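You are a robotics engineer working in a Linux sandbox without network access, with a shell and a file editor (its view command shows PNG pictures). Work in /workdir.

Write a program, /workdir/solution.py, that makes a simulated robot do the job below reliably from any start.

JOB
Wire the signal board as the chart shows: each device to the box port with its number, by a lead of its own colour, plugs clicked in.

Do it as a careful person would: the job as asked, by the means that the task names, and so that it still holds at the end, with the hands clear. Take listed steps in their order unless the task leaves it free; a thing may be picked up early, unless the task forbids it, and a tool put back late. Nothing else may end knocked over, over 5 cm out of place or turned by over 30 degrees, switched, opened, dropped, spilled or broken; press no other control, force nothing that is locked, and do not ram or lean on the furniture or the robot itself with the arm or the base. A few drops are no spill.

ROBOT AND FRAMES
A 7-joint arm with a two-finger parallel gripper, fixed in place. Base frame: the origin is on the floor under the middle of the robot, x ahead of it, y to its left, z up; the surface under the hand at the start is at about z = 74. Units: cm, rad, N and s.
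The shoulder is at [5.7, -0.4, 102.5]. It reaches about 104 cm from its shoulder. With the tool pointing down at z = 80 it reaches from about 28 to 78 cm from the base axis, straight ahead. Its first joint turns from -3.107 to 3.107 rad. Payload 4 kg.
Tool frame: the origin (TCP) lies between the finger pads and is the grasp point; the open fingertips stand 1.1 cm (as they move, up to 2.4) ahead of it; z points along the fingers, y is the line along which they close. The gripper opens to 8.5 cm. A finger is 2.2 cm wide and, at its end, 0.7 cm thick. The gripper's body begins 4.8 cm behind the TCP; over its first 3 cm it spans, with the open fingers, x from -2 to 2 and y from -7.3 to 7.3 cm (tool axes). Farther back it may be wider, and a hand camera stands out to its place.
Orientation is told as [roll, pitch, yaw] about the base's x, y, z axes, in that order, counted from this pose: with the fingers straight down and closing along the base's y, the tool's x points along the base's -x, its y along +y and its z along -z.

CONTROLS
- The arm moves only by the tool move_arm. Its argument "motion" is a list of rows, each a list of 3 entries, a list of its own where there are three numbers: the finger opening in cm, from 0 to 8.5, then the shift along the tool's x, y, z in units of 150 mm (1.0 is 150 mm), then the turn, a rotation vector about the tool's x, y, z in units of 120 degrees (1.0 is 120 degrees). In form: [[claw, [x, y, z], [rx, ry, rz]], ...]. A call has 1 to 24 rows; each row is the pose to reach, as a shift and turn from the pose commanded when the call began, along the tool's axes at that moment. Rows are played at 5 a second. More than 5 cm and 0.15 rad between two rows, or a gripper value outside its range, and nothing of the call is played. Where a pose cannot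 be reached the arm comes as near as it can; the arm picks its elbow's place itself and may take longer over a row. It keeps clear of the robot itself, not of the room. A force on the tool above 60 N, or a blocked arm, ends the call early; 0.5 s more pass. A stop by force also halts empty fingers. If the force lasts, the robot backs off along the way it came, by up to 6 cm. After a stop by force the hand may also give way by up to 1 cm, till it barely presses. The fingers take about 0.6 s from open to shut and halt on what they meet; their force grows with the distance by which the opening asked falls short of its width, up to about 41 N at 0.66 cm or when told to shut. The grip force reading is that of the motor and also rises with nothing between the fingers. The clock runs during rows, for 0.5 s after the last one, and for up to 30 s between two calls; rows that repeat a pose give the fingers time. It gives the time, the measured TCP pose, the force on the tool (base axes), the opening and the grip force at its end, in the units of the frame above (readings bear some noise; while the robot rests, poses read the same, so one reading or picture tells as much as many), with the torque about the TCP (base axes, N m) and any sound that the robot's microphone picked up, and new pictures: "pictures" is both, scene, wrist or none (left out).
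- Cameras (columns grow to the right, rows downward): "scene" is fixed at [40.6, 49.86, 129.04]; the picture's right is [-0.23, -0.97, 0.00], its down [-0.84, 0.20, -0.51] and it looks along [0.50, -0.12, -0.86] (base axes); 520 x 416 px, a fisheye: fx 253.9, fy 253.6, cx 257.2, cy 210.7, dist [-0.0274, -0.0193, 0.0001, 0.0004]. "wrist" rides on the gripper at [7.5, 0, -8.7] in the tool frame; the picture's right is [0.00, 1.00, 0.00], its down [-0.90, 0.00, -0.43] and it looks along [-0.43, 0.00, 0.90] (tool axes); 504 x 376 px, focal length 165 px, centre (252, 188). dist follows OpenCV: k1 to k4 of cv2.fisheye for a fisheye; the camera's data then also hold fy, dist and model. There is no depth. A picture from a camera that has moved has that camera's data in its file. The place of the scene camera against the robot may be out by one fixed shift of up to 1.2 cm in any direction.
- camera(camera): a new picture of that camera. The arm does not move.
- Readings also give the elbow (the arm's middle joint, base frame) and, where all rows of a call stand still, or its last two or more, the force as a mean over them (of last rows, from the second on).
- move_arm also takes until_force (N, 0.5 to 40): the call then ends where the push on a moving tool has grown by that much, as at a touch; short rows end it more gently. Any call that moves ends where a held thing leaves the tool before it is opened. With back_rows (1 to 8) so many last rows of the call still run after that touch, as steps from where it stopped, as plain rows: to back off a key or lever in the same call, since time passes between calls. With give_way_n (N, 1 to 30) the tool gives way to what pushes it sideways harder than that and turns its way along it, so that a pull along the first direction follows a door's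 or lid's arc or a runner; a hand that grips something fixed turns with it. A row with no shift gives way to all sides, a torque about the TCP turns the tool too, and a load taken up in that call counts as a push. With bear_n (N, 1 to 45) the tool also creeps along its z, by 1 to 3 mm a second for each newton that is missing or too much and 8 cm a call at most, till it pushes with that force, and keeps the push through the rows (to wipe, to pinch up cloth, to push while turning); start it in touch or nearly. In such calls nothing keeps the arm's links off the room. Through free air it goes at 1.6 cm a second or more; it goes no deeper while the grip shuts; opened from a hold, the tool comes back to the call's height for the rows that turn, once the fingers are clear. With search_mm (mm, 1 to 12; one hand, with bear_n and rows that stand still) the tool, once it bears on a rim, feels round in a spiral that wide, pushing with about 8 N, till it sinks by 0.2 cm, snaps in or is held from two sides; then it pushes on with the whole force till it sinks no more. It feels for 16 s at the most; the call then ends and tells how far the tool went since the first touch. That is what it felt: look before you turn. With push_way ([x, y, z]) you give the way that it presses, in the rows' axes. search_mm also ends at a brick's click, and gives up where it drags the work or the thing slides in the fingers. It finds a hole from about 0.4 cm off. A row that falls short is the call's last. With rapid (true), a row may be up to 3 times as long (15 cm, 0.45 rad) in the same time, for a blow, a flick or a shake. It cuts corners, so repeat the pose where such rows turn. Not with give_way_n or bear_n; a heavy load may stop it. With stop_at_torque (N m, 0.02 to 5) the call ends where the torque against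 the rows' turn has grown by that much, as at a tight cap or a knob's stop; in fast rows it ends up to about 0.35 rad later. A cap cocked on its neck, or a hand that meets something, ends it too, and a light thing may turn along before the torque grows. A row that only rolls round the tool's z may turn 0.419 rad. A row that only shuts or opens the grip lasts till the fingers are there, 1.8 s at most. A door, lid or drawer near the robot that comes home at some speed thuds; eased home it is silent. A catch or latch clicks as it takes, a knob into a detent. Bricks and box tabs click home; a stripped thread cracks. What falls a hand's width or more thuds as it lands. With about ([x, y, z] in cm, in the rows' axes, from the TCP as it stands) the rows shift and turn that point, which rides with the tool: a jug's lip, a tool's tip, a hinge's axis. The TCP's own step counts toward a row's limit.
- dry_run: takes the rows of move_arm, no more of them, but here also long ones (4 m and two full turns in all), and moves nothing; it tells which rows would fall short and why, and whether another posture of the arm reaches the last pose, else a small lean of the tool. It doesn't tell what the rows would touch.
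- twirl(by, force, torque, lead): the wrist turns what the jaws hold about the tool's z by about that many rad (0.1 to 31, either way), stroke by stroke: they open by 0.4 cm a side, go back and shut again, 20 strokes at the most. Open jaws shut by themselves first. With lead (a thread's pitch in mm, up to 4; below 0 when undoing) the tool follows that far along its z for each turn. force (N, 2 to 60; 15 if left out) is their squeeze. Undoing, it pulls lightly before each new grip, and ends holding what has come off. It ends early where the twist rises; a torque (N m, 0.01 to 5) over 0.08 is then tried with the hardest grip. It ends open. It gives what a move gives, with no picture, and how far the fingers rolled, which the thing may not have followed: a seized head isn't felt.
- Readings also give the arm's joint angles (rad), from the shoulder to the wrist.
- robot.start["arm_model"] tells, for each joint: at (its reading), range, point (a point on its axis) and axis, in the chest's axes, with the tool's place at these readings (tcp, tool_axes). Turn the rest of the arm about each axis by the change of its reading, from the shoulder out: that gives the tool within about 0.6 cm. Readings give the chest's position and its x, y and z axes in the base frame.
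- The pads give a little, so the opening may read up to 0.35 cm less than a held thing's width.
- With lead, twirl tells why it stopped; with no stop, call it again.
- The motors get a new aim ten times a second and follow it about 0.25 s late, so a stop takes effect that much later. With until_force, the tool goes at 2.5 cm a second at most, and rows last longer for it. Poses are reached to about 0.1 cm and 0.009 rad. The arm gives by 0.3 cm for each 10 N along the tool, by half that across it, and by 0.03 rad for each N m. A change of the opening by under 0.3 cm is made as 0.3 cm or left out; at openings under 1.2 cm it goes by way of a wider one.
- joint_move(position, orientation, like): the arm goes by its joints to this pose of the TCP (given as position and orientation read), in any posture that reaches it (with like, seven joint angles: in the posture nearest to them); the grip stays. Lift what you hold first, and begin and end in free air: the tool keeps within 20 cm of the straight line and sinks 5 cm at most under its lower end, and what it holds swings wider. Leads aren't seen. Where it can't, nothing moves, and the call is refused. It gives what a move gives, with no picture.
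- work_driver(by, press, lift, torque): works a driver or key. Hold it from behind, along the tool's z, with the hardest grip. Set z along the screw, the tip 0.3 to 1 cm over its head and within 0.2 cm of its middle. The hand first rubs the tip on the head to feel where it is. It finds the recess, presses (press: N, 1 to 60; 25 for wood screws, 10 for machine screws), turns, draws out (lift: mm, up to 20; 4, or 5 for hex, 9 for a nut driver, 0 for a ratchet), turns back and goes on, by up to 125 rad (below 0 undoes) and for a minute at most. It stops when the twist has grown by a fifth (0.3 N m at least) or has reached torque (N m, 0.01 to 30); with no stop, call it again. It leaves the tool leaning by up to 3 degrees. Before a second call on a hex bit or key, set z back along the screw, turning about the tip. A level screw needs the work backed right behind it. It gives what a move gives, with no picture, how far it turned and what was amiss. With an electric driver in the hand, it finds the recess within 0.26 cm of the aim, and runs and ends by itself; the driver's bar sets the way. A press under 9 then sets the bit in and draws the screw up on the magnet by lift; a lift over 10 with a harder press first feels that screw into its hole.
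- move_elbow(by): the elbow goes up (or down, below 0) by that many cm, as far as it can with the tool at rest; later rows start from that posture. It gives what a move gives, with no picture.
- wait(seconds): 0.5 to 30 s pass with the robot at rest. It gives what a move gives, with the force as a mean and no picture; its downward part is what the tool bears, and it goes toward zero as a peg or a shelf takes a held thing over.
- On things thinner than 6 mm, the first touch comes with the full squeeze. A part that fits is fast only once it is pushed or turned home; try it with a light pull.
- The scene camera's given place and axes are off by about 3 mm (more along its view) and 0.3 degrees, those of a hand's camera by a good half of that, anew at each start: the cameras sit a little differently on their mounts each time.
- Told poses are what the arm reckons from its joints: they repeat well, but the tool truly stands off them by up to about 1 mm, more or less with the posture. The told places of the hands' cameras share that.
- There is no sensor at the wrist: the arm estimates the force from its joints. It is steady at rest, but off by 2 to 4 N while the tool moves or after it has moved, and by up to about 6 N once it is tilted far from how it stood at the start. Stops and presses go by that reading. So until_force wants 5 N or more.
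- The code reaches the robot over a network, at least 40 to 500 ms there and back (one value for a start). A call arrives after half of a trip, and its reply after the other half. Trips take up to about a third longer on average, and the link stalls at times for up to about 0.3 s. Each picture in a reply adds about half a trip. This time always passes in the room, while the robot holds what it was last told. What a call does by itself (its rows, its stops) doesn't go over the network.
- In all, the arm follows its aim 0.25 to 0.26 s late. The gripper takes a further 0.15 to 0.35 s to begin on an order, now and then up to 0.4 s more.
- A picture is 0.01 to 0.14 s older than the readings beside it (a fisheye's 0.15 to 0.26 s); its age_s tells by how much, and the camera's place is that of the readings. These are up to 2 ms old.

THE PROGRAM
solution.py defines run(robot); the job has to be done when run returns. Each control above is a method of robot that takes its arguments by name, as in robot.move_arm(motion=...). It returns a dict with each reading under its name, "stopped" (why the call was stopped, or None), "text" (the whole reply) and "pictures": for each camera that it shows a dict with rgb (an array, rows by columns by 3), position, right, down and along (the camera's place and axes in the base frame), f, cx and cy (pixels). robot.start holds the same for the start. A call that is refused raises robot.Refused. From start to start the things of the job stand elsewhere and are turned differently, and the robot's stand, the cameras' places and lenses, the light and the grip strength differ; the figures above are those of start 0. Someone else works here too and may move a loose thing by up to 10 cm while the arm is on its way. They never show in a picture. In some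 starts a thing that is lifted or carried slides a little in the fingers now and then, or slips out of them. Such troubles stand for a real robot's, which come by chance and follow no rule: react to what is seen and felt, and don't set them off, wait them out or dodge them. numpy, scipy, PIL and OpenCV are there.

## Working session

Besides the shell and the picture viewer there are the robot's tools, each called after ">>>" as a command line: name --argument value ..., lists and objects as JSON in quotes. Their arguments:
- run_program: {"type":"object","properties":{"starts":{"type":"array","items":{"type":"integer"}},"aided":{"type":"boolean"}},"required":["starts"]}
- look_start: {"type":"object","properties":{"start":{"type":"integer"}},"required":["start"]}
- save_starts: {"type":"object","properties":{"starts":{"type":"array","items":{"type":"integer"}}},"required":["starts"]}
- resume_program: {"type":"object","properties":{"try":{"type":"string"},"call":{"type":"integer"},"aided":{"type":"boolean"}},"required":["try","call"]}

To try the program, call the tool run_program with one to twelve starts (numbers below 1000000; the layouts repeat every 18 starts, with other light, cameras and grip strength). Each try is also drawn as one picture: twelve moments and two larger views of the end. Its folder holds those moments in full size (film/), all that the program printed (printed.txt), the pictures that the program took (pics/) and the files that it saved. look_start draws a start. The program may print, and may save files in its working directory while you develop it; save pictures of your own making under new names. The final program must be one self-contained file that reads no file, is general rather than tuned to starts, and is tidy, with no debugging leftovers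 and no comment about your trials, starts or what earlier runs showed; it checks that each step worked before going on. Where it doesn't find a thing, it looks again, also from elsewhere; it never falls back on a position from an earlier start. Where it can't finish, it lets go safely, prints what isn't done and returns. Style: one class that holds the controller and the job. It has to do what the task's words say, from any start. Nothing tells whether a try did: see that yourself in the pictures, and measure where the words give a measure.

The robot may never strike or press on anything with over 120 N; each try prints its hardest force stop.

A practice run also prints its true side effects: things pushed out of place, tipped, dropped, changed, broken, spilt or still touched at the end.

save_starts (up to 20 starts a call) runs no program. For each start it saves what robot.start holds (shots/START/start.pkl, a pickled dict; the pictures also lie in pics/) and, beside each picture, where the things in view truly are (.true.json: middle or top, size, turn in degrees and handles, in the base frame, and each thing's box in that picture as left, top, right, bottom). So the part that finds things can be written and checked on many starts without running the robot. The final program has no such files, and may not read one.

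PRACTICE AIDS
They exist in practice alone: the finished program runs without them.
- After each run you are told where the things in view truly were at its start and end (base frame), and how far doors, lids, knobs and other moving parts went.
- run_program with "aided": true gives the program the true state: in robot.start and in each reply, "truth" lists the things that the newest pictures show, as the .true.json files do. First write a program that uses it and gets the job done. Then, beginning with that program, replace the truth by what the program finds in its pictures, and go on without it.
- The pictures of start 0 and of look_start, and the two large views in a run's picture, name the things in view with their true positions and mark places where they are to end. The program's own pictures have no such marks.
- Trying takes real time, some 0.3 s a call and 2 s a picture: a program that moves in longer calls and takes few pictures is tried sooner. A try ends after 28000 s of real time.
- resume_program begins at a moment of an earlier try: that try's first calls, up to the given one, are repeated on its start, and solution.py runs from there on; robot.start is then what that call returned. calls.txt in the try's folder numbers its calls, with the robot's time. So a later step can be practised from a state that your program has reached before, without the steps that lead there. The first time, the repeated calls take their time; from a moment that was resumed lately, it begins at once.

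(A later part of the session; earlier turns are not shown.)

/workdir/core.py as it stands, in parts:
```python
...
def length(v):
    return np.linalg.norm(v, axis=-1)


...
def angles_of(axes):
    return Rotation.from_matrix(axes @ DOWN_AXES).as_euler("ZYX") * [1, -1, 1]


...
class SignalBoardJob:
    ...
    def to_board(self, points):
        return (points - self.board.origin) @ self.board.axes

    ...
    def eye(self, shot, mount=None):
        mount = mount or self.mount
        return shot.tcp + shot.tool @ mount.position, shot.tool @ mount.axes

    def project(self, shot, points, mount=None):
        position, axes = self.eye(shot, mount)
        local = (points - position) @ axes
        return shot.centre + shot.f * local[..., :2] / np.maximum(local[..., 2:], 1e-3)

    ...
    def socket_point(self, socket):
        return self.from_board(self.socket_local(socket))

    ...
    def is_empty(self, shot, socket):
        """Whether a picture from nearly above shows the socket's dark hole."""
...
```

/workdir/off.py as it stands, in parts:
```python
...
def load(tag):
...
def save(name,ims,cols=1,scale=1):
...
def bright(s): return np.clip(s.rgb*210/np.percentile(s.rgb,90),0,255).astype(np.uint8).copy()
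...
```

>>> run_program --starts '[3,5,6,7,8,9,10,12,14,15,16,17]' --aided true

```text
start 3: the program ran to its end; ended at 1671 s after 836 calls; force stops 0; side effects: none; picture: runs/038_start3/film.png
truly, at the start (base frame, cm): yellow lead middle [70.6, 40.0, 75.1]; yellow plug middle [70.6, 30.1, 74.8], turned 35.0 degrees; yellow plug middle [73.7, 31.2, 74.8], turned -166.0 degrees; blue lead middle [43.1, 37.5, 74.3]; blue plug middle [37.3, 29.3, 74.8], turned 21.0 degrees; blue plug middle [40.4, 27.9, 74.8], turned 127.0 degrees; yellow lead middle [69.2, 47.4, 74.3]; yellow plug middle [66.1, 37.8, 74.8], turned 86.0 degrees; yellow plug middle [69.4, 37.3, 74.8], turned 161.0 degrees; blue lead middle [60.2, 46.8, 74.3]; blue plug middle [55.1, 38.1, 74.8], turned 26.0 degrees; blue plug middle [58.3, 36.9, 74.8], turned 131.0 degrees; red lead middle [41.7, 8.0, 74.3]; red plug middle [37.5, 17.1, 74.8], turned -146.0 degrees; red plug middle [40.7, 18.2, 74.8], turned -34.0 degrees; blue lead middle [64.3, -15.4, 74.3]
truly, at the end (base frame, cm): yellow lead middle [55.8, 5.7, 84.4]; yellow plug middle [60.3, 7.8, 79.6], turned -79.0 degrees; yellow plug middle [51.3, 3.7, 79.6], turned -81.0 degrees; blue lead middle [55.7, 30.8, 83.0]; blue plug middle [51.2, 24.6, 79.6], turned 102.0 degrees; blue plug middle [60.3, 28.8, 79.6], turned -42.0 degrees; yellow lead middle [58.9, 27.2, 86.9]; yellow plug middle [51.3, 28.8, 79.6], turned 151.0 degrees; yellow plug middle [60.2, 20.4, 79.6], turned -61.0 degrees; blue lead middle [62.8, 17.2, 81.1]; blue plug middle [53.9, 17.6, 78.4], turned 40.0 degrees; blue plug middle [60.4, 24.5, 79.9], turned 32.0 degrees; red lead middle [55.9, 16.2, 86.8]; red plug middle [51.3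, 12.1, 79.6], turned -85.0 degrees; red plug middle [60.3, 12.1, 79.6], turned -69.0 degrees; blue lead middle [59.2, 6.4, 86.5]
Every device is wired to its port.

start 5: the program ran to its end; ended at 1961 s after 910 calls; force stops 0; side effects: none; picture: runs/038_start5/film.png
truly, at the start (base frame, cm): yellow lead middle [76.0, 39.7, 74.3]; yellow plug middle [76.4, 29.6, 74.8], turned 119.0 degrees; yellow plug middle [79.7, 30.3, 74.8], turned 163.0 degrees; blue lead middle [55.4, 44.6, 74.3]; blue plug middle [48.9, 36.9, 74.8], turned 16.0 degrees; blue plug middle [51.8, 35.2, 74.8], turned 121.0 degrees; yellow lead middle [72.7, 47.6, 74.5]; yellow plug middle [73.2, 37.5, 74.8], turned -168.0 degrees; yellow plug middle [76.6, 38.2, 74.8], turned -160.0 degrees; blue lead middle [62.6, 50.9, 74.3]; blue plug middle [64.1, 41.0, 74.8], turned 65.0 degrees; blue plug middle [67.3, 42.0, 74.8], turned 170.0 degrees; red lead middle [52.5, 7.0, 74.3]; red plug middle [48.9, 16.4, 74.8], turned -130.0 degrees; red plug middle [52.2, 17.1, 74.8], turned -14.0 degrees; blue lead middle [72.5, -23.0, 74.3]
truly, at the end (base frame, cm): yellow lead middle [65.7, 23.0, 82.6]; yellow plug middle [70.3, 20.4, 79.6], turned 169.0 degrees; yellow plug middle [61.2, 28.8, 79.6], turned 141.0 degrees; blue lead middle [68.1, 25.9, 82.9]; blue plug middle [61.2, 24.6, 79.6], turned 104.0 degrees; blue plug middle [70.3, 28.8, 79.6], turned -62.0 degrees; yellow lead middle [69.1, -4.8, 83.9]; yellow plug middle [70.3, 3.6, 79.8], turned 165.0 degrees; yellow plug middle [61.2, -4.8, 79.7], turned 100.0 degrees; blue lead middle [65.0, 24.4, 83.1]; blue plug middle [61.3, 16.3, 79.6], turned 137.0 degrees; blue plug middle [70.3, 24.5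, 79.6], turned -61.0 degrees; red lead middle [66.6, 14.7, 87.9]; red plug middle [61.2, 12.0, 79.6], turned 141.0 degrees; red plug middle [70.3, 12.0, 79.6], turned -176.0 degrees; blue lead middle [68.2, 0.0, 87.6]
Every device is wired to its port.

start 6: the program ran to its end; ended at 1337 s after 581 calls; force stops 0; side effects: none; picture: runs/038_start6/film.png
truly, at the start (base frame, cm): yellow lead middle [72.7, 53.9, 74.3]; yellow plug middle [70.3, 44.1, 74.8], turned 106.0 degrees; yellow plug middle [73.7, 43.8, 74.8], turned 155.0 degrees; blue lead middle [50.7, 42.3, 74.3]; blue plug middle [49.7, 32.0, 74.8], turned 33.0 degrees; blue plug middle [53.0, 32.8, 74.8], turned 28.0 degrees; yellow lead middle [78.8, 53.9, 74.3]; yellow plug middle [77.5, 43.9, 74.8], turned 112.0 degrees; yellow plug middle [80.9, 44.0, 74.8], turned 161.0 degrees; blue lead middle [51.4, 50.6, 74.5]; blue plug middle [54.2, 41.2, 74.8], turned 16.0 degrees; blue plug middle [57.3, 42.4, 74.8], turned 28.0 degrees; red lead middle [47.4, 7.4, 74.3]; red plug middle [47.2, 17.5, 74.8], turned -161.0 degrees; red plug middle [50.6, 17.0, 74.8], turned -35.0 degrees; blue lead middle [72.9, -18.7, 74.3]
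truly, at the end (base frame, cm): yellow lead middle [69.3, 0.4, 84.9]; yellow plug middle [70.3, 8.6, 79.8], turned -98.0 degrees; yellow plug middle [61.2, 0.1, 79.7], turned -173.0 degrees; blue lead middle [67.6, 37.0, 80.8]; blue plug middle [61.3, 29.7, 79.7], turned 124.0 degrees; blue plug middle [70.3, 33.9, 79.8], turned -87.0 degrees; yellow lead middle [69.2, 32.5, 85.9]; yellow plug middle [61.2, 33.8, 79.6], turned 122.0 degrees; yellow plug middle [70.3, 25.4, 79.6], turned -64.0 degrees; blue lead middle [64.8, 29.3, 83.0]; blue plug middle [61.2, 21.2, 79.6], turned 143.0 degrees; blue plug middle [70.3, 29.6, 79.6], turned -51.0 degrees; red lead middle [65.8, 21.2, 86.4]; red plug middle [61.2, 17.0, 79.6], turned -90.0 degrees; red plug middle [70.3, 17.0, 79.6], turned -85.0 degrees; blue lead middle [65.1, 7.2, 82.4]
Every device is wired to its port.

start 7: the program ran to its end; ended at 2453 s after 1164 calls; force stops 0; side effects: none; picture: runs/038_start7/film.png
truly, at the start (base frame, cm): yellow lead middle [72.0, 33.5, 74.3]; yellow plug middle [70.3, 23.5, 74.8], turned 100.0 degrees; yellow plug middle [73.7, 23.5, 74.8], turned 161.0 degrees; blue lead middle [53.8, 34.4, 74.3]; blue plug middle [55.5, 24.5, 74.8], turned 66.0 degrees; blue plug middle [58.7, 25.7, 74.8], turned 171.0 degrees; yellow lead middle [82.5, 28.8, 74.3]; yellow plug middle [79.6, 19.1, 74.8], turned 103.0 degrees; yellow plug middle [83.0, 18.7, 74.8], turned 153.0 degrees; blue lead middle [64.4, 33.8, 74.3]; blue plug middle [63.4, 23.8, 74.8], turned 50.0 degrees; blue plug middle [66.8, 24.1, 74.8], turned 156.0 degrees; red lead middle [51.1, -3.6, 74.3]; red plug middle [49.1, 6.3, 74.8], turned -151.0 degrees; red plug middle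 [52.5, 6.4, 74.8], turned -25.0 degrees; blue lead middle [79.5, -30.3, 74.8]
truly, at the end (base frame, cm): yellow lead middle [66.8, 3.7, 81.2]; yellow plug middle [70.3, 1.2, 79.6], turned 48.0 degrees; yellow plug middle [61.2, 5.3, 79.6], turned -92.0 degrees; blue lead middle [68.2, 7.3, 86.0]; blue plug middle [70.3, 13.7, 79.6], turned 123.0 degrees; blue plug middle [61.2, 9.6, 79.6], turned 154.0 degrees; yellow lead middle [69.0, 11.7, 79.8]; yellow plug middle [70.3, 5.4, 79.6], turned 64.0 degrees; yellow plug middle [64.5, 21.6, 74.8], turned -27.0 degrees; blue lead middle [68.3, 3.2, 86.8]; blue plug middle [61.3, 1.2, 79.6], turned -130.0 degrees; blue plug middle [70.3, 9.6, 79.6], turned -163.0 degrees; red lead middle [67.4, -7.0, 86.1]; red plug middle [70.3, -3.0, 79.6], turned 100.0 degrees; red plug middle [61.3, -3.1, 79.6], turned 166.0 degrees; blue lead middle [66.4, -10.7, 83.0]
Every device is wired to its port.

start 8: the program ran to its end; ended at 1423 s after 736 calls; force stops 0; side effects: none; picture: runs/038_start8/film.png
truly, at the start (base frame, cm): yellow lead middle [71.2, 29.1, 74.3]; yellow plug middle [72.3, 21.4, 74.8], turned 18.0 degrees; yellow plug middle [75.5, 20.3, 74.8], turned 150.0 degrees; blue lead middle [47.0, 37.1, 74.3]; blue plug middle [48.4, 27.1, 74.8], turned 64.0 degrees; blue plug middle [51.6, 28.2, 74.8], turned 170.0 degrees; yellow lead middle [74.3, 41.0, 74.3]; yellow plug middle [72.3, 31.1, 74.8], turned 15.0 degrees; blue lead middle [60.8, 42.5, 74.3]; blue plug middle [57.5, 33.1, 74.8], turned 37.0 degrees; blue plug middle [60.8, 32.5, 74.8], turned 142.0 degrees; red lead middle [43.3, -2.8, 74.3]; red plug middle [43.7, 7.3, 74.8], turned -151.0 degrees;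 red plug middle [47.0, 6.6, 74.8], turned -50.0 degrees; blue lead middle [67.8, -33.2, 74.3]; blue plug middle [65.4, -23.4, 74.8], turned -84.0 degrees
truly, at the end (base frame, cm): yellow lead middle [65.1, 17.5, 85.0]; yellow plug middle [65.3, 10.5, 79.6], turned 82.0 degrees; yellow plug middle [56.3, 18.8, 79.6], turned 146.0 degrees; blue lead middle [61.2, 21.1, 83.9]; blue plug middle [56.3, 14.7, 79.6], turned 92.0 degrees; yellow lead middle [62.7, 10.9, 87.5]; yellow plug middle [65.3, 6.2, 79.6], turned 152.0 degrees; yellow plug middle [56.2, 10.4, 79.6], turned 139.0 degrees; blue lead middle [59.6, 14.3, 83.7]; blue plug middle [56.2, 6.2, 79.6], turned 144.0 degrees; blue plug middle [65.3, 14.6, 79.6], turned -78.0 degrees; red lead middle [60.8, 5.9, 86.8]; red plug middle [56.2, 2.0, 79.6], turned -91.0 degrees; red plug middle [65.3, 2.0, 79.6], turned -102.0 degrees; blue lead middle [67.4, -33.2, 74.3]; blue plug middle [65.3, -23.3, 74.8], turned -174.0 degrees

start 9: the program ran to its end; ended at 1191 s after 605 calls; force stops 0; side effects: none; picture: runs/038_start9/film.png
truly, at the start (base frame, cm): yellow lead middle [61.7, 43.2, 74.3]; yellow plug middle [60.0, 33.3, 74.8], turned 110.0 degrees; yellow plug middle [63.4, 33.3, 74.8], turned 159.0 degrees; blue lead middle [41.5, 40.5, 74.3]; blue plug middle [40.9, 30.5, 74.8], turned 53.0 degrees; blue plug middle [44.3, 30.9, 74.8], turned 158.0 degrees; yellow lead middle [71.8, 36.8, 74.3]; yellow plug middle [67.4, 27.7, 74.8], turned 93.0 degrees; yellow plug middle [70.7, 26.8, 74.8], turned 143.0 degrees; blue lead middle [50.9, 42.1, 74.3]; blue plug middle [51.6, 32.1, 74.8], turned 60.0 degrees; blue plug middle [54.9, 32.9, 74.8], turned 166.0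 degrees; red lead middle [36.1, 7.0, 74.3]; red plug middle [38.3, 16.9, 74.8], turned 173.0 degrees; red plug middle [41.5, 15.6, 74.8], turned -61.0 degrees; blue lead middle [62.1, -29.0, 74.3]
truly, at the end (base frame, cm): yellow lead middle [59.1, 22.5, 86.3]; yellow plug middle [51.2, 23.8, 79.6], turned 151.0 degrees; yellow plug middle [60.3, 15.4, 79.6], turned -51.0 degrees; blue lead middle [55.7, 26.2, 83.8]; blue plug middle [51.3, 19.6, 79.6], turned 94.0 degrees; blue plug middle [60.3, 23.8, 79.6], turned -61.0 degrees; yellow lead middle [58.3, 16.5, 87.2]; yellow plug middle [51.3, 15.4, 79.6], turned 146.0 degrees; yellow plug middle [60.3, 11.2, 79.6], turned -58.0 degrees; blue lead middle [54.6, 19.1, 83.6]; blue plug middle [51.2, 11.2, 79.6], turned 122.0 degrees; blue plug middle [60.3, 19.6, 79.6], turned -57.0 degrees; red lead middle [55.4, 5.1, 82.2]; red plug middle [51.2, 7.0, 79.6], turned -86.0 degrees; red plug middle [60.3, 7.0, 79.6], turned -81.0 degrees; blue lead middle [58.4, 1.2, 86.5]
Every device is wired to its port.

start 10: the program ran to its end; ended at 2068 s after 1112 calls; force stops 0; side effects: none; picture: runs/038_start10/film.png
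truly, at the start (base frame, cm): yellow lead middle [74.9, 30.9, 74.3]; yellow plug middle [71.9, 21.2, 74.8], turned 99.0 degrees; yellow plug middle [75.2, 20.8, 74.8], turned 143.0 degrees; blue lead middle [53.5, 40.0, 74.3]; blue plug middle [52.0, 30.1, 74.8], turned 48.0 degrees; blue plug middle [55.4, 30.2, 74.8], turned 153.0 degrees; yellow lead middle [75.4, 40.4, 74.4]; yellow plug middle [74.7, 30.3, 74.8], turned -39.0 degrees; yellow plug middle [78.2, 30.7, 74.8], turned 14.0 degrees; blue lead middle [60.7, 37.0, 74.3]; blue plug middle [58.7, 27.2, 74.8], turned 45.0 degrees; blue plug middle [62.0, 27.1, 74.8], turned 150.0 degrees; red lead middle [45.7, -10.0, 74.3]; red plug middle [44.7, -0.1, 74.8], turned -162.0 degrees; red plug middle [48.1, -0.3, 74.8], turned -72.0 degrees; blue lead middle [67.9, -36.1, 74.3]
truly, at the end (base frame, cm): yellow lead middle [64.0, 17.4, 86.2]; yellow plug middle [56.3, 18.7, 79.6], turned 114.0 degrees; yellow plug middle [65.3, 10.5, 79.6], turned -38.0 degrees; blue lead middle [60.7, 21.1, 82.3]; blue plug middle [56.3, 14.7, 79.6], turned 101.0 degrees; blue plug middle [65.3, 18.8, 79.6], turned -58.0 degrees; yellow lead middle [63.1, 11.4, 87.4]; yellow plug middle [56.2, 10.4, 79.6], turned 146.0 degrees; yellow plug middle [65.3, 6.2, 79.6], turned -62.0 degrees; blue lead middle [60.1, 13.5, 81.9]; blue plug middle [56.2, 6.2, 79.6], turned 127.0 degrees; blue plug middle [65.3, 14.6, 79.6], turned -45.0 degrees; red lead middle [60.0, -0.9, 81.6]; red plug middle [56.3, 2.1, 79.6], turned -91.0 degrees; red plug middle [65.3, 2.0, 79.6], turned -68.0 degrees; blue lead middle [60.9, -6.4, 88.8]
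Every device is wired to its port.

start 12: the program ran to its end; ended at 1380 s after 724 calls; force stops 0; side effects: none; picture: runs/038_start12/film.png
truly, at the start (base frame, cm): yellow lead middle [75.8, 27.2, 74.4]; yellow plug middle [71.9, 17.8, 74.8], turned 166.0 degrees; yellow plug middle [75.1, 17.2, 74.8], turned 165.0 degrees; blue lead middle [44.3, 35.2, 74.3]; blue plug middle [44.5, 25.1, 74.8], turned 57.0 degrees; blue plug middle [47.8, 25.7, 74.8], turned 163.0 degrees; yellow lead middle [76.3, 34.0, 74.3]; yellow plug middle [69.5, 26.5, 74.8], turned 1.0 degrees; yellow plug middle [72.2, 24.8, 74.8], turned 123.0 degrees; blue lead middle [55.7, 38.0, 74.3]; blue plug middle [58.4, 28.3, 74.8], turned 72.0 degrees; blue plug middle [61.5, 29.7, 74.8], turned 177.0 degrees; red lead middle [41.8, 2.2, 74.3]; red plug middle [41.6, 12.4, 74.8], turned -162.0 degrees; red plug middle [45.0, 11.8, 74.8], turned -35.0 degrees; blue lead middle [66.8, -34.8, 74.3]
truly, at the end (base frame, cm): yellow lead middle [62.1, -1.8, 82.5]; yellow plug middle [65.3, -2.1, 79.6], turned -144.0 degrees; yellow plug middle [56.2, -6.4, 79.6], turned 96.0 degrees; blue lead middle [61.1, 21.1, 83.7]; blue plug middle [56.3, 14.7, 79.6], turned 91.0 degrees; blue plug middle [65.3, 18.8, 79.6], turned -61.0 degrees; yellow lead middle [64.0, 16.9, 87.2]; yellow plug middle [56.3, 18.8, 79.6], turned 126.0 degrees; yellow plug middle [65.3, 10.5, 79.6], turned -73.0 degrees; blue lead middle [59.6, 14.2, 83.7]; blue plug middle [56.2, 6.2, 79.6], turned 136.0 degrees; blue plug middle [65.3, 14.6, 79.6], turned -71.0 degrees; red lead middle [61.3, 6.5, 86.2]; red plug middle [56.3, 2.1, 79.6], turned -87.0 degrees; red plug middle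 [65.3, 2.0, 79.6], turned -107.0 degrees; blue lead middle [63.8, -10.4, 84.2]
Every device is wired to its port.

start 14: the program ran to its end; ended at 1289 s after 656 calls; force stops 0; side effects: none; picture: runs/038_start14/film.png
truly, at the start (base frame, cm): yellow lead middle [65.8, 33.3, 74.3]; yellow plug middle [69.3, 24.2, 74.8], turned 109.0 degrees; yellow plug middle [72.4, 25.5, 74.8], turned -171.0 degrees; blue lead middle [41.5, 46.1, 74.3]; blue plug middle [43.5, 36.2, 74.8], turned 68.0 degrees; blue plug middle [46.6, 37.5, 74.8], turned 173.0 degrees; yellow lead middle [74.9, 42.9, 74.3]; yellow plug middle [69.3, 34.5, 74.8], turned -17.0 degrees; yellow plug middle [72.4, 33.1, 74.8], turned 133.0 degrees; blue lead middle [51.9, 41.5, 74.3]; blue plug middle [51.1, 31.5, 74.8], turned 52.0 degrees; blue plug middle [54.4, 31.8, 74.8], turned 157.0 degrees; red lead middle [42.5, -1.8, 74.3]; red plug middle [37.8, 6.7, 74.8], turned -112.0 degrees; red plug middle [40.8, 8.3, 74.8], turned -15.0 degrees; blue lead middle [68.1, -16.0, 74.4]
truly, at the end (base frame, cm): yellow lead middle [59.1, 22.8, 84.9]; yellow plug middle [51.3, 23.8, 79.6], turned 137.0 degrees; yellow plug middle [60.3, 15.4, 79.6], turned -48.0 degrees; blue lead middle [56.1, 25.2, 81.8]; blue plug middle [51.2, 19.6, 79.6], turned 92.0 degrees; blue plug middle [60.3, 23.9, 79.6], turned -53.0 degrees; yellow lead middle [58.2, 16.5, 87.3]; yellow plug middle [51.2, 15.4, 79.6], turned 151.0 degrees; yellow plug middle [60.3, 11.2, 79.6], turned -61.0 degrees; blue lead middle [58.6, 15.5, 81.6]; blue plug middle [51.2, 11.2, 79.6], turned 143.0 degrees; blue plug middle [60.3, 19.7, 79.6], turned -50.0 degrees; red lead middle [55.8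, 6.2, 80.7]; red plug middle [60.3, 7.0, 79.6], turned -130.0 degrees; red plug middle [51.3, 7.1, 79.6], turned -155.0 degrees; blue lead middle [58.8, 0.6, 87.8]
Every device is wired to its port.

start 15: the program ran to its end; ended at 2621 s after 1442 calls; force stops 0; side effects: none; picture: runs/038_start15/film.png
truly, at the start (base frame, cm): yellow lead middle [77.0, 38.5, 74.3]; yellow plug middle [75.3, 28.5, 74.8], turned 100.0 degrees; yellow plug middle [78.7, 28.5, 74.8], turned 161.0 degrees; blue lead middle [61.4, 40.4, 74.3]; blue plug middle [56.8, 31.5, 74.8], turned 29.0 degrees; blue plug middle [60.0, 30.5, 74.8], turned 134.0 degrees; yellow lead middle [82.9, 28.7, 74.3]; blue lead middle [69.7, 40.7, 74.3]; blue plug middle [67.3, 30.9, 74.8], turned 43.0 degrees; blue plug middle [70.7, 30.6, 74.8], turned 148.0 degrees; red lead middle [52.5, 4.0, 74.3]; red plug middle [53.4, 14.1, 74.8], turned -167.0 degrees; red plug middle [56.7, 13.2, 74.8], turned -41.0 degrees; blue lead middle [76.9, -36.5, 74.3]; blue plug middle [75.1, -26.6, 74.8], turned -75.0 degrees; blue plug middle [78.5, -26.5, 74.8], turned -49.0 degrees
truly, at the end (base frame, cm): yellow lead middle [73.9, 17.0, 84.4]; yellow plug middle [75.3, 10.4, 79.6], turned 158.0 degrees; yellow plug middle [66.2, 18.8, 79.6], turned 89.0 degrees; blue lead middle [68.1, -23.5, 76.2]; blue plug middle [69.1, -25.6, 74.8], turned -22.0 degrees; blue plug middle [58.3, -16.0, 74.8], turned 22.0 degrees; yellow lead middle [72.1, 11.6, 87.1]; yellow plug middle [75.3, 6.2, 79.6], turned -120.0 degrees; yellow plug middle [66.2, 10.4, 79.6], turned -66.0 degrees; blue lead middle [69.4, 40.4, 74.3]; blue plug middle [67.8, 30.7, 74.8], turned 136.0 degrees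; blue plug middle [69.6, 30.3, 74.8], turned 123.0 degrees; red lead middle [72.0, 4.9, 88.2]; red plug middle [75.3, 2.0, 79.6], turned -70.0 degrees; red plug middle [66.2, 2.0, 79.6], turned 169.0 degrees; blue lead middle [73.0, 18.7, 86.7]

start 16: the program ran to its end; ended at 1161 s after 594 calls; force stops 0; side effects: none; picture: runs/038_start16/film.png
truly, at the start (base frame, cm): yellow lead middle [62.0, 43.5, 74.3]; yellow plug middle [60.3, 33.5, 74.8], turned 100.0 degrees; yellow plug middle [63.7, 33.5, 74.8], turned 161.0 degrees; blue lead middle [40.5, 43.4, 74.3]; blue plug middle [43.6, 33.9, 74.8], turned 74.0 degrees; blue plug middle [46.6, 35.4, 74.8], turned 179.0 degrees; yellow lead middle [73.8, 41.5, 74.3]; yellow plug middle [70.8, 31.9, 74.8], turned 102.0 degrees; yellow plug middle [74.2, 31.4, 74.8], turned 152.0 degrees; blue lead middle [51.7, 42.1, 74.3]; blue plug middle [51.3, 32.0, 74.8], turned 54.0 degrees; blue plug middle [54.7, 32.4, 74.8], turned 159.0 degrees; red lead middle [39.7, -1.6, 74.3]; red plug middle [37.4, 8.1, 74.8], turned -135.0 degrees; red plug middle [40.8, 8.1, 74.8], turned -72.0 degrees; blue lead middle [62.0, -29.6, 74.3]
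truly, at the end (base frame, cm): yellow lead middle [54.5, 17.4, 83.6]; yellow plug middle [51.2, 23.8, 79.6], turned 150.0 degrees; yellow plug middle [60.3, 15.4, 79.6], turned -70.0 degrees; blue lead middle [57.9, 23.8, 82.2]; blue plug middle [51.2, 19.6, 79.6], turned 92.0 degrees; blue plug middle [60.3, 23.8, 79.6], turned -28.0 degrees; yellow lead middle [58.2, 16.7, 86.8]; yellow plug middle [51.2, 15.4, 79.6], turned 149.0 degrees; yellow plug middle [60.3, 11.2, 79.6], turned -42.0 degrees; blue lead middle [56.6, 13.8, 83.2]; blue plug middle [51.2, 11.2, 79.6], turned 141.0 degrees; blue plug middle [60.3, 19.6, 79.6], turned -60.0 degrees; red lead middle [55.6, 4.5, 81.7]; red plug middle [51.2, 7.0, 79.6], turned -87.0 degrees; red plug middle [60.3, 7.0, 79.6], turned -71.0 degrees; blue lead middle [58.5, 1.0, 87.7]
Every device is wired to its port.

start 17: the program ran to its end; ended at 1370 s after 704 calls; force stops 0; side effects: none; picture: runs/038_start17/film.png
truly, at the start (base frame, cm): yellow lead middle [72.0, 38.5, 74.3]; yellow plug middle [70.3, 28.5, 74.8], turned 100.0 degrees; yellow plug middle [73.7, 28.5, 74.8], turned 161.0 degrees; blue lead middle [50.2, 36.4, 74.3]; blue plug middle [49.6, 26.4, 74.8], turned 53.0 degrees; blue plug middle [53.0, 26.8, 74.8], turned 158.0 degrees; yellow lead middle [85.2, 31.8, 74.3]; yellow plug middle [90.1, 22.9, 74.8], turned 148.0 degrees; yellow plug middle [92.8, 25.0, 74.8], turned -162.0 degrees; blue lead middle [62.4, 37.1, 74.3]; blue plug middle [62.2, 27.1, 74.8], turned 55.0 degrees; blue plug middle [65.5, 27.5, 74.8], turned 160.0 degrees; red lead middle [52.7, -11.1, 74.3]; red plug middle [49.2, -1.7, 74.8], turned -146.0 degrees; red plug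 middle [52.5, -0.9, 74.8], turned -7.0 degrees; blue lead middle [75.3, -26.2, 74.3]
truly, at the end (base frame, cm): yellow lead middle [68.7, 16.8, 87.5]; yellow plug middle [61.3, 18.7, 79.6], turned 150.0 degrees; yellow plug middle [70.3, 10.4, 79.6], turned -95.0 degrees; blue lead middle [65.8, 21.0, 83.7]; blue plug middle [61.3, 14.6, 79.6], turned 98.0 degrees; blue plug middle [70.3, 18.8, 79.6], turned -56.0 degrees; yellow lead middle [68.1, 11.3, 87.5]; yellow plug middle [61.2, 10.4, 79.6], turned 146.0 degrees; yellow plug middle [70.3, 6.2, 79.6], turned -67.0 degrees; blue lead middle [65.2, 13.4, 81.9]; blue plug middle [61.2, 6.1, 79.6], turned 121.0 degrees; blue plug middle [70.3, 14.6, 79.6], turned -48.0 degrees; red lead middle [66.1, 6.4, 86.3]; red plug middle [61.3, 2.1, 79.6], turned -88.0 degrees; red plug middle [70.3, 2.0, 79.6], turned -92.0 degrees; blue lead middle [68.4, -4.5, 87.9]
Every device is wired to its port.
```

```bash
cd /workdir; python3 sm.py 038 3 7 8 15
```

```text
== start 3 
 w0@26/54s pick d1:1/3 B(-8.1 8 h137 p-29) p0:2/2 
 w1@120/234s pick(crude) set d3:5/3 B(-6.8 12 h-172 p-41) p1:2/3 
 w2@196/389s pick(crude) e set e d0:1/2 B(-7.1 10 h158 p-40) p2:1/3 
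 w3@263/532s pick(crude) !fingers met something beside plug#32 set set pick d2:1/2 B(-7.2 -0 h175 p-40) p3:1/3 
 w4@391/774s HEARD pop call 392 pick !a plug was heard to come out#73 looked #76 d4:1/3 B(-8.7 7 h-149 p-38) p4:2/2 
 w5@474/941s pick !fingers met something beside plug#83 !fingers met something beside plug#85 !fingers met something beside plug#87 !fingers met something beside plug#89 set d6:1/2 B(-7.0 1 h-150 p-29) p5:7/3 
 w6@587/1169s pick !fingers met something beside plug#99 d8:1/4 B(-7.0 -7 h-160 p-28) p6:13/2 
 w7@675/1349s pick d5:1/3 B(-7.9 -4 h129 p-31) p7:2/3 
 w8@727/1460s pick d7:1/3 B(-4.2 -22 h-177 p-24) p8:2/10 NOCLICK p8:4/10 NOCLICK p8:3/6 looked #118 END 18
== start 7 
 w0@26/58s pick(crude) set d7:3/3 B(-10.2 -20 h-94 p0) play failed: [ 69.82 -18.01  82.49] [ 0.48  1.39  0.86  1.    0.32  1.12 -1.9 ] ['stopped in row 5: the held t p8:1(s-0.59)/10 NOCLICK !plug slipped out of fingers#15 B(13.2 -18 h-126 p0)crude !fingers met something beside plug#17 B(13.2 -18 h-126 p10)crude !fingers met something beside plug#19 e B(12.8 -14 h84 p0)crude !fingers met something beside plug#33 B:none#33 unseen bend 1.0 #33 HEARD pop call 209 d7:1/4 looked #35 B(0.7 -15 h-20 p6)crude set B(-9.6 -19 h-79 p0) p8:1/3 
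 w1@314/627s pick(crude) !fingers met something beside plug#45 set d5:1/4 B(-6.2 4 h170 p-49) p7:1/3 
 w2@404/827s pick(crude) set d8:1/3 B(-6.5 -13 h-145 p-41) p6:2/3 
 w3@474/982s e pick(crude) set e d6:1/3 B(-7.0 -10 h-124 p-31)crude set B(-8.7 -9 h-120 p-25) p5:1/3 
 w4@556/1159s e pick(crude) set e d4:1/3 B(-6.9 -11 h155 p-42) p4:2/3 
 w5@648/1368s e pick(crude) set d2:1/3 B:none#119 B(-20.7   6.4 -4.2 h 170 p-62) HEARD pop call 737 d2:1/3 looked #123 B:none#143 B(-20.8   5.8 -4.3 h 175 p-61) HEARD pop call 803 d2:1/2 looked #147 B:none#167 B(-20.7   6.7 -4.3 h 175 p-62) HEARD pop call 868 d2:1/3 looked #171 B(-14.4 13 h-169 p0) p3:1/3 
 w6@916/1897s pick(crude) set d0:1/3 B(-12.7 22 h-150 p-7) p2:2/4 HEARD pop call 988 looked #188 
 w7@998/2075s pick(crude) set d3:1/4 B(-6.6 13 h170 p-44) p1:1/3 
 w8@1064/2229s pick(crude) !fingers did not close on plug alone#200 set set d1:1/3 B(-6.5 4 h179 p-50) p0:1/3 looked #213 END 18
== start 8 
 w0@26/51s pick d1:1/3 B(-9.6 5 h150 p-35) e p0:9/4 
 w1@92/177s pick(crude) set d3:3/3 B(-7.1 -8 h-169 p-44) p1:2/3 
 w2@163/311s pick(crude) set !fingers did not close on plug alone#26 !fingers did not close on plug alone#28 set d0:1/3 B(-7.6 15 h-149 p-34) p2:2/3 
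 w3@265/519s pick(crude) !plug slipped out of fingers#39 play failed: [72.22 31.1  79.85] [ 0.14  1.22 -0.43  0.73 -0.02  1.1   1.28] ['stopped in row 1: the held thin set set d2:1/3 B(-6.6 8 h148 p-41) p3:2/3 
 w4@361/706s pick d4:1/3 B(-9.6 6 h-147 p-26) p4:2/3 
 w5@417/814s pick e d6:1(s0.68)/4 B(-7.0 -16 h158 p-42) p5:2/3 
 w6@471/918s pick(crude) d8:1/3 B(-7.8 -26 h169 p-25) p6:2/3 HEARD pop call 522 looked #69 
 w7@532/1030s pick !fingers met something beside plug#72 set set d5:1/2 B(-6.5 -15 h163 p-46) p7:3/3 
 w8@625/1230s pick(crude) pick(crude) pick(crude) !fingers met something beside plug#91 !fingers met something beside plug#95 !fingers met something beside plug#97 !fingers met something beside plug#101 !fingers met something beside plug#103 !fingers met something beside plug#107 !fingers met something beside plug#109 !fingers met something beside plug#111 !fingers met something beside plug#113 STOPPED
== start 15 
 w0@26/52s pick(crude) play failed: [ 62.47 -28.6   81.49] [-0.24  1.01  0.54  1.06 -0.49  1.19 -1.01] ['stopped in row 11: the held  !t tool; commanded pose is now measured one#11 set set d1:1/3 B(-11.2 23 h104 p0) p0:1/4 
 w1@127/246s pick(crude) set e set set set set !plug did not click in#39 set d3:1(s-0.7)/10 NOCLICK d3:1(s-0.7)/10 NOCLICK d3:1(s-0.7)/10 NOCLICK d3:1(s-0.7)/10 NOCLICK !plug did not click in#41 set HEARD thud call 431 play failed: [ 57.41   4.95 107.31] [ 0.29  0.52  0.62  1.18 -0.53  1.58  1.78] ['stopped in row 19: the held  !t tool; commanded pose is now measured one#43 
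 w2@434/801s pick(crude) e set e e !there is no way to device#55 set d0:1/3 B(-12.1 13 h156 p-20) p2:2/3 
 w3@540/1008s pick(crude) set e d2:1/3 B(-9.4 18 h-165 p-30) p3:1/3 
 w4@610/1152s pick(crude) set d4:5/3 B(-7.2 -9 h172 p-39) p4:2/3 
 w5@687/1298s e pick(crude) set d6:1/3 B:none#102 unseen bend -1.0 #102 HEARD pop call 777 d6:1/4 looked #106 e B(-6.6 -8 h119 p-27)crude set B(-10.2 -8 h-146 p-37) p5:10/4 
 w6@861/1611s pick(crude) set d8:1(s0.3)/3 B(-7.0 -26 h170 p-24) p6:1/3 
 w7@944/1766s pick(crude) set set set set set set set set 
 w8@1092/2021s pick HEARD pop call 1121 !plug did not click in#172 set EMPTY ('port', 0) #177 looked #177 B(-7.8 23 h172 p-13) p0:1/3 e d7:3(s-0.5)/10 NOCLICK d7:1(s-0.5)/10 NOCLICK !plug did not click in#183 set !plug did not click in#185 set STOPPED
```

```bash
cd /workdir; python3 sm.py 038 5 6 9 10 12 14 16 17 | grep -v "^ w[0-9]@[0-9]*/[0-9]*s pick d.:./. B([^)]*) p.:./. *$"
```

```text
== start 5 e e 
 w0@28/63s pick(crude) set d1:1/3 B(-7.3 8 h127 p-31) p0:3/3 
 w1@141/299s pick(crude) set d3:1/3 B(-7.1 6 h127 p-28)crude set B(-9.6 3 h136 p-15) !fingers met something beside plug#25 e B(-9.4 3 h137 p-21)crude set B(-9.5 4 h127 p-19) !fingers met something beside plug#29 B:none#29 unseen bend -1.0 #29 HEARD pop call 240 d3:1/3 looked #32 B(-8.3 -2 h158 p-30) p1:1/3 
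 w2@281/587s pick(crude) !fingers did not close on plug alone#38 set !fingers did not close on plug alone#42 !fingers met something beside plug#44 d0:3/3 B(-6.7 10 h168 p-43) p2:1/3 
 w3@387/826s pick(crude) set e e d2:1/3 B(-7.9 3 h170 p-25) !fingers met something beside plug#58 B(-7.9 3 h170 p-27)crude set B(-9.9 9 h145 p-26) p3:1/3 
 w4@480/1032s pick e e d4:1/3 B(-6.8 -12 h-158 p-41) e p4:2/3 
 w5@536/1150s pick(crude) !fingers did not close on plug alone#71 set d6:1/3 B(-8.2 -0 h-153 p-37) p5:2/3 
 w6@616/1331s !fingers met something beside plug#105 set d8:1/4 B(-2.5 -21 h-179 p-18) p6:2/3 
 w7@750/1616s pick(crude) set d5:6/8 B(-8.9 -12 h168 p-35) p7:2/3 
 w8@835/1804s pick(crude) set d7:1/3 B(-8.9 -21 h174 p-12) p8:1/3 looked #138 END 18
== start 6 
 w1@73/167s pick e d3:1/3 B(-7.6 4 h127 p-31) p1:1/4 
 w2@124/285s pick(crude) set e d0:1/3 B(-9.4 4 h178 p-31) p2:2/3 
 w5@299/691s pick e d6:1/3 B(-7.2 -17 h166 p-40) p5:2/3 
 w6@351/808s pick(crude) !fingers met something beside plug#46 play failed: [69.59 42.75 81.27] [ 0.59  1.11  0.43  0.96 -1.02  0.97 -1.72] ['stopped in row 5: the held thin set d8:2/3 e B(-6.9 -9 h-138 p-36) p6:1/3 
 w7@427/984s pick(crude) set d5:1/3 B(-7.5 -7 h155 p-38) p7:1/3 
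 w8@512/1186s pick d7:1/3 B(-7.0 -4 h-170 p-41) p8:2/3 looked #81 END 18
== start 9 
 w2@127/250s pick(crude) set e d0:1/3 B(-6.7 13 h140 p-36)crude set B(-9.6 17 h129 p-22) p2:1/3 
 w3@206/408s pick(crude) set d2:1/3 B(-6.9 -3 h-178 p-43) p3:2/3 
 w4@274/544s pick(crude) set d4:1/2 B(-6.9 13 h171 p-42) p4:3/2 
 w7@444/884s pick(crude) pick !fingers met something beside plug#60 d5:7/3 B(-8.2 1 h-148 p-33) p7:2/3 
 w8@525/1033s pick(crude) set d7:1/2 B(-7.0 -4 h-164 p-43) p8:3/3 looked #76 END 18
== start 10 
 w1@77/151s pick e d3:3/4 B(-9.2 -0 h147 p-32) p1:1/3 
 w2@133/263s pick(crude) set d0:3/4 B(-10.3 16 h126 p-15) p2:2/3 
 w3@205/404s pick(crude) set d2:1/2 B(-7.8 1 h162 p-35) p3:1/3 
 w4@269/532s e pick play failed: [44.61 -1.87 79.25] [-0.84  1.09 -0.29  1.71 -0.63  1.17  2.66] ['stopped in row 4: the held thin !plug slipped out of fingers#37 d4:1/3 B(-6.6 10 h-169 p-43) p4:1/3 
 w6@384/759s pick(crude) d8:1/3 B(-6.0 -27 h177 p-25) p6:2/4 HEARD pop call 436 EMPTY ('device', 8) #52 looked #56 B(-3.0 -21 h-176 p-10)crude set B(-9.3 -19 h174 p-29) d8:1/2 
 w7@479/932s pick(crude) !fingers met something beside plug#63 !fingers met something beside plug#65 set !plug did not click in#69 set !plug did not click in#71 set set d5:3/4 B(-10.4 -12 h165 p-14) p7:1/3 
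 w8@799/1508s pick(crude) play failed: [ 77.61 -23.43  79.8 ] [-0.04  1.29  0.5   0.53 -0.07  1.24 -1.28] ['stopped in row 3: the held t !plug slipped out of fingers#84 set d7:1/2 B:none#108 unseen bend -1.0 #108 HEARD pop call 907 d7:1/2 looked #113 B:none#133 unseen bend -1.0 #133 HEARD pop call 979 d7:1(s0.31)/5 looked #138 B:none#156 unseen bend -1.0 #156 HEARD pop call 1052 d7:1/3 looked #161 B(-4.5 -26 h-85 p0) p8:1/3 looked #168 END 18
== start 12 
 w1@73/146s pick e d3:5/3 B(-7.1 -5 h171 p-41) p1:1/3 
 w2@132/255s pick(crude) set e d0:1/3 e B(-5.1 21 h66 p-23) p2:1/3 
 w3@219/418s pick e d2:1/4 B(-6.9 1 h159 p-41) p3:1/3 
 w5@320/620s e pick(crude) set d6:1/2 B(-6.1 1 h-166 p-35)crude set B(-11.3 2 h177 p-22) p5:1/3 
 w7@448/870s pick d5:4/6 e B:none#84 unseen bend -1.0 #84 HEARD pop call 533 e d5:1/10 looked #89 B(-4.3 -7 h132 p-4) p7:1/4 
 w8@615/1169s pick(crude) set !fingers met something beside plug#110 e d7:2/6 B(-6.8 -8 h-143 p-33) p8:1/3 looked #127 END 18
== start 14 
 w1@75/152s pick e d3:1/2 B:none#36 unseen bend -1.0 #36 HEARD pop call 148 d3:1/2 looked #39 B(-8.0 7 h111 p-22) p1:2/3 
 w2@191/365s pick d0:1/3 B(-6.6 10 h142 p-41)crude set B(-9.9 14 h135 p-13) p2:1/3 
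 w3@255/499s pick(crude) set d2:1/2 B(-7.3 4 h146 p-38) p3:1/2 
 w4@316/626s pick(crude) set d4:2(s0.36)/10 NOCLICK d4:1/9 B(-11.9 5 h153 p-10) p4:2/3 
 w5@414/818s e pick d6:1/3 B(-10.8 -18 h172 p-10) p5:2/3 
 w6@470/925s pick(crude) d8:1/2 B(-3.9 -26 h-175 p-23) p6:2/2 
 w7@519/1024s pick !fingers met something beside plug#77 set d5:1/3 B(-10.2 -13 h170 p-32) p7:2/3 
 w8@593/1171s pick d7:1/2 B(-4.9 -22 h-174 p-14) p8:2/3 looked #94 END 18
== start 16 
 w2@125/253s pick(crude) set d0:1/3 B(-7.1 9 h166 p-42) p2:1/3 
 w3@189/391s pick(crude) e set d2:1/2 B(-7.2 4 h149 p-28) p3:2/3 
 w4@257/522s pick d4:1/2 B(-7.4 12 h169 p-40) e p4:3/3 
 w5@314/637s pick e d6:1/2 B(-6.5 -18 h171 p-24) p5:1/3 
 w6@363/734s pick(crude) e d8:3/2 B(-7.0 -25 h168 p-26) p6:2/3 
 w8@471/942s pick(crude) set d7:1/4 B(-6.9 -4 h-176 p-42) e p8:1/3 looked #66 END 18
== start 17 
 w1@72/146s pick e d3:1/2 B(-7.7 2 h126 p-28) p1:1/3 
 w2@121/247s pick(crude) e set e d0:1/3 B(-7.4 8 h175 p-36) p2:2/3 
 w3@191/388s pick(crude) e set d2:1/4 B(-7.8 1 h161 p-36) p3:1/3 
 w5@312/630s pick e e d6:1/3 B(-6.0 -19 h-174 p-25) p5:3/3 
 w6@367/736s pick(crude) set set d8:1/3 B(-7.7 -21 h143 p-25) p6:1/3 
 w7@445/893s pick(crude) set set d5:1/4 B(-6.8 -13 h173 p-43) p7:1/3 
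 w8@527/1058s pick(crude) e set set e d7:1/3 B(-5.4 -20 h175 p-28)crude set B(-7.3 -21 h-174 p-25) p8:2/3 looked #84 END 18
```

```bash
cd /workdir; cat > t_chk2.py <<'E'
from off import *
ims=[]
for tag,ids in (('038_start3',(74,75,76,114,115)),('038_start7',(187,188,212,213))):
    j,shots,D=load(tag)
    for k in ids:
        s=shots[k]; im=bright(s); e=j.eye(s)[0]
        print(tag,k,j.to_board(e),np.degrees(angles_of(s.tool)))
        for row in ('device','port'):
            for slot in range(9):
                p=j.socket_point((row,slot)); d=e-p
                if length(d[:2])<0.45*d[2]:
                    px=j.project(s,p); cv2.circle(im,tuple(np.round(px).astype(int)),7,(255,0,255) if j.is_empty(s,(row,slot)) else (0,255,0),1)
        im=im[:300].copy(); cv2.putText(im,str(k),(5,20),0,0.6,(255,0,255),2); ims.append(im)
save('s',ims,3,1.1)
E
python3 t_chk2.py
```

```text
038_start3 74 [ 3.46  2.38 28.88] [ 0.32  6.02 -0.23]
038_start3 75 [ 3.66 10.48 28.89] [-0.09  5.67  0.11]
038_start3 76 [ 3.62 18.79 28.78] [-0.09  5.67  0.11]
038_start3 114 [  3.53 -18.95  28.88] [-0.09  5.67  0.4 ]
038_start3 115 [ 3.62 -9.41 28.8 ] [-0.26  5.61  0.11]
038_start7 187 [ 3.61 -9.51 28.93] [-0.09  5.9   0.11]
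038_start7 188 [  3.54 -18.82  28.75] [-0.09  5.9   0.11]
038_start7 212 [ 3.58 -9.42 28.87] [-0.02  5.9  -0.11]
038_start7 213 [  3.73 -18.84  28.78] [ 0.09  5.39 -0.  ]
```

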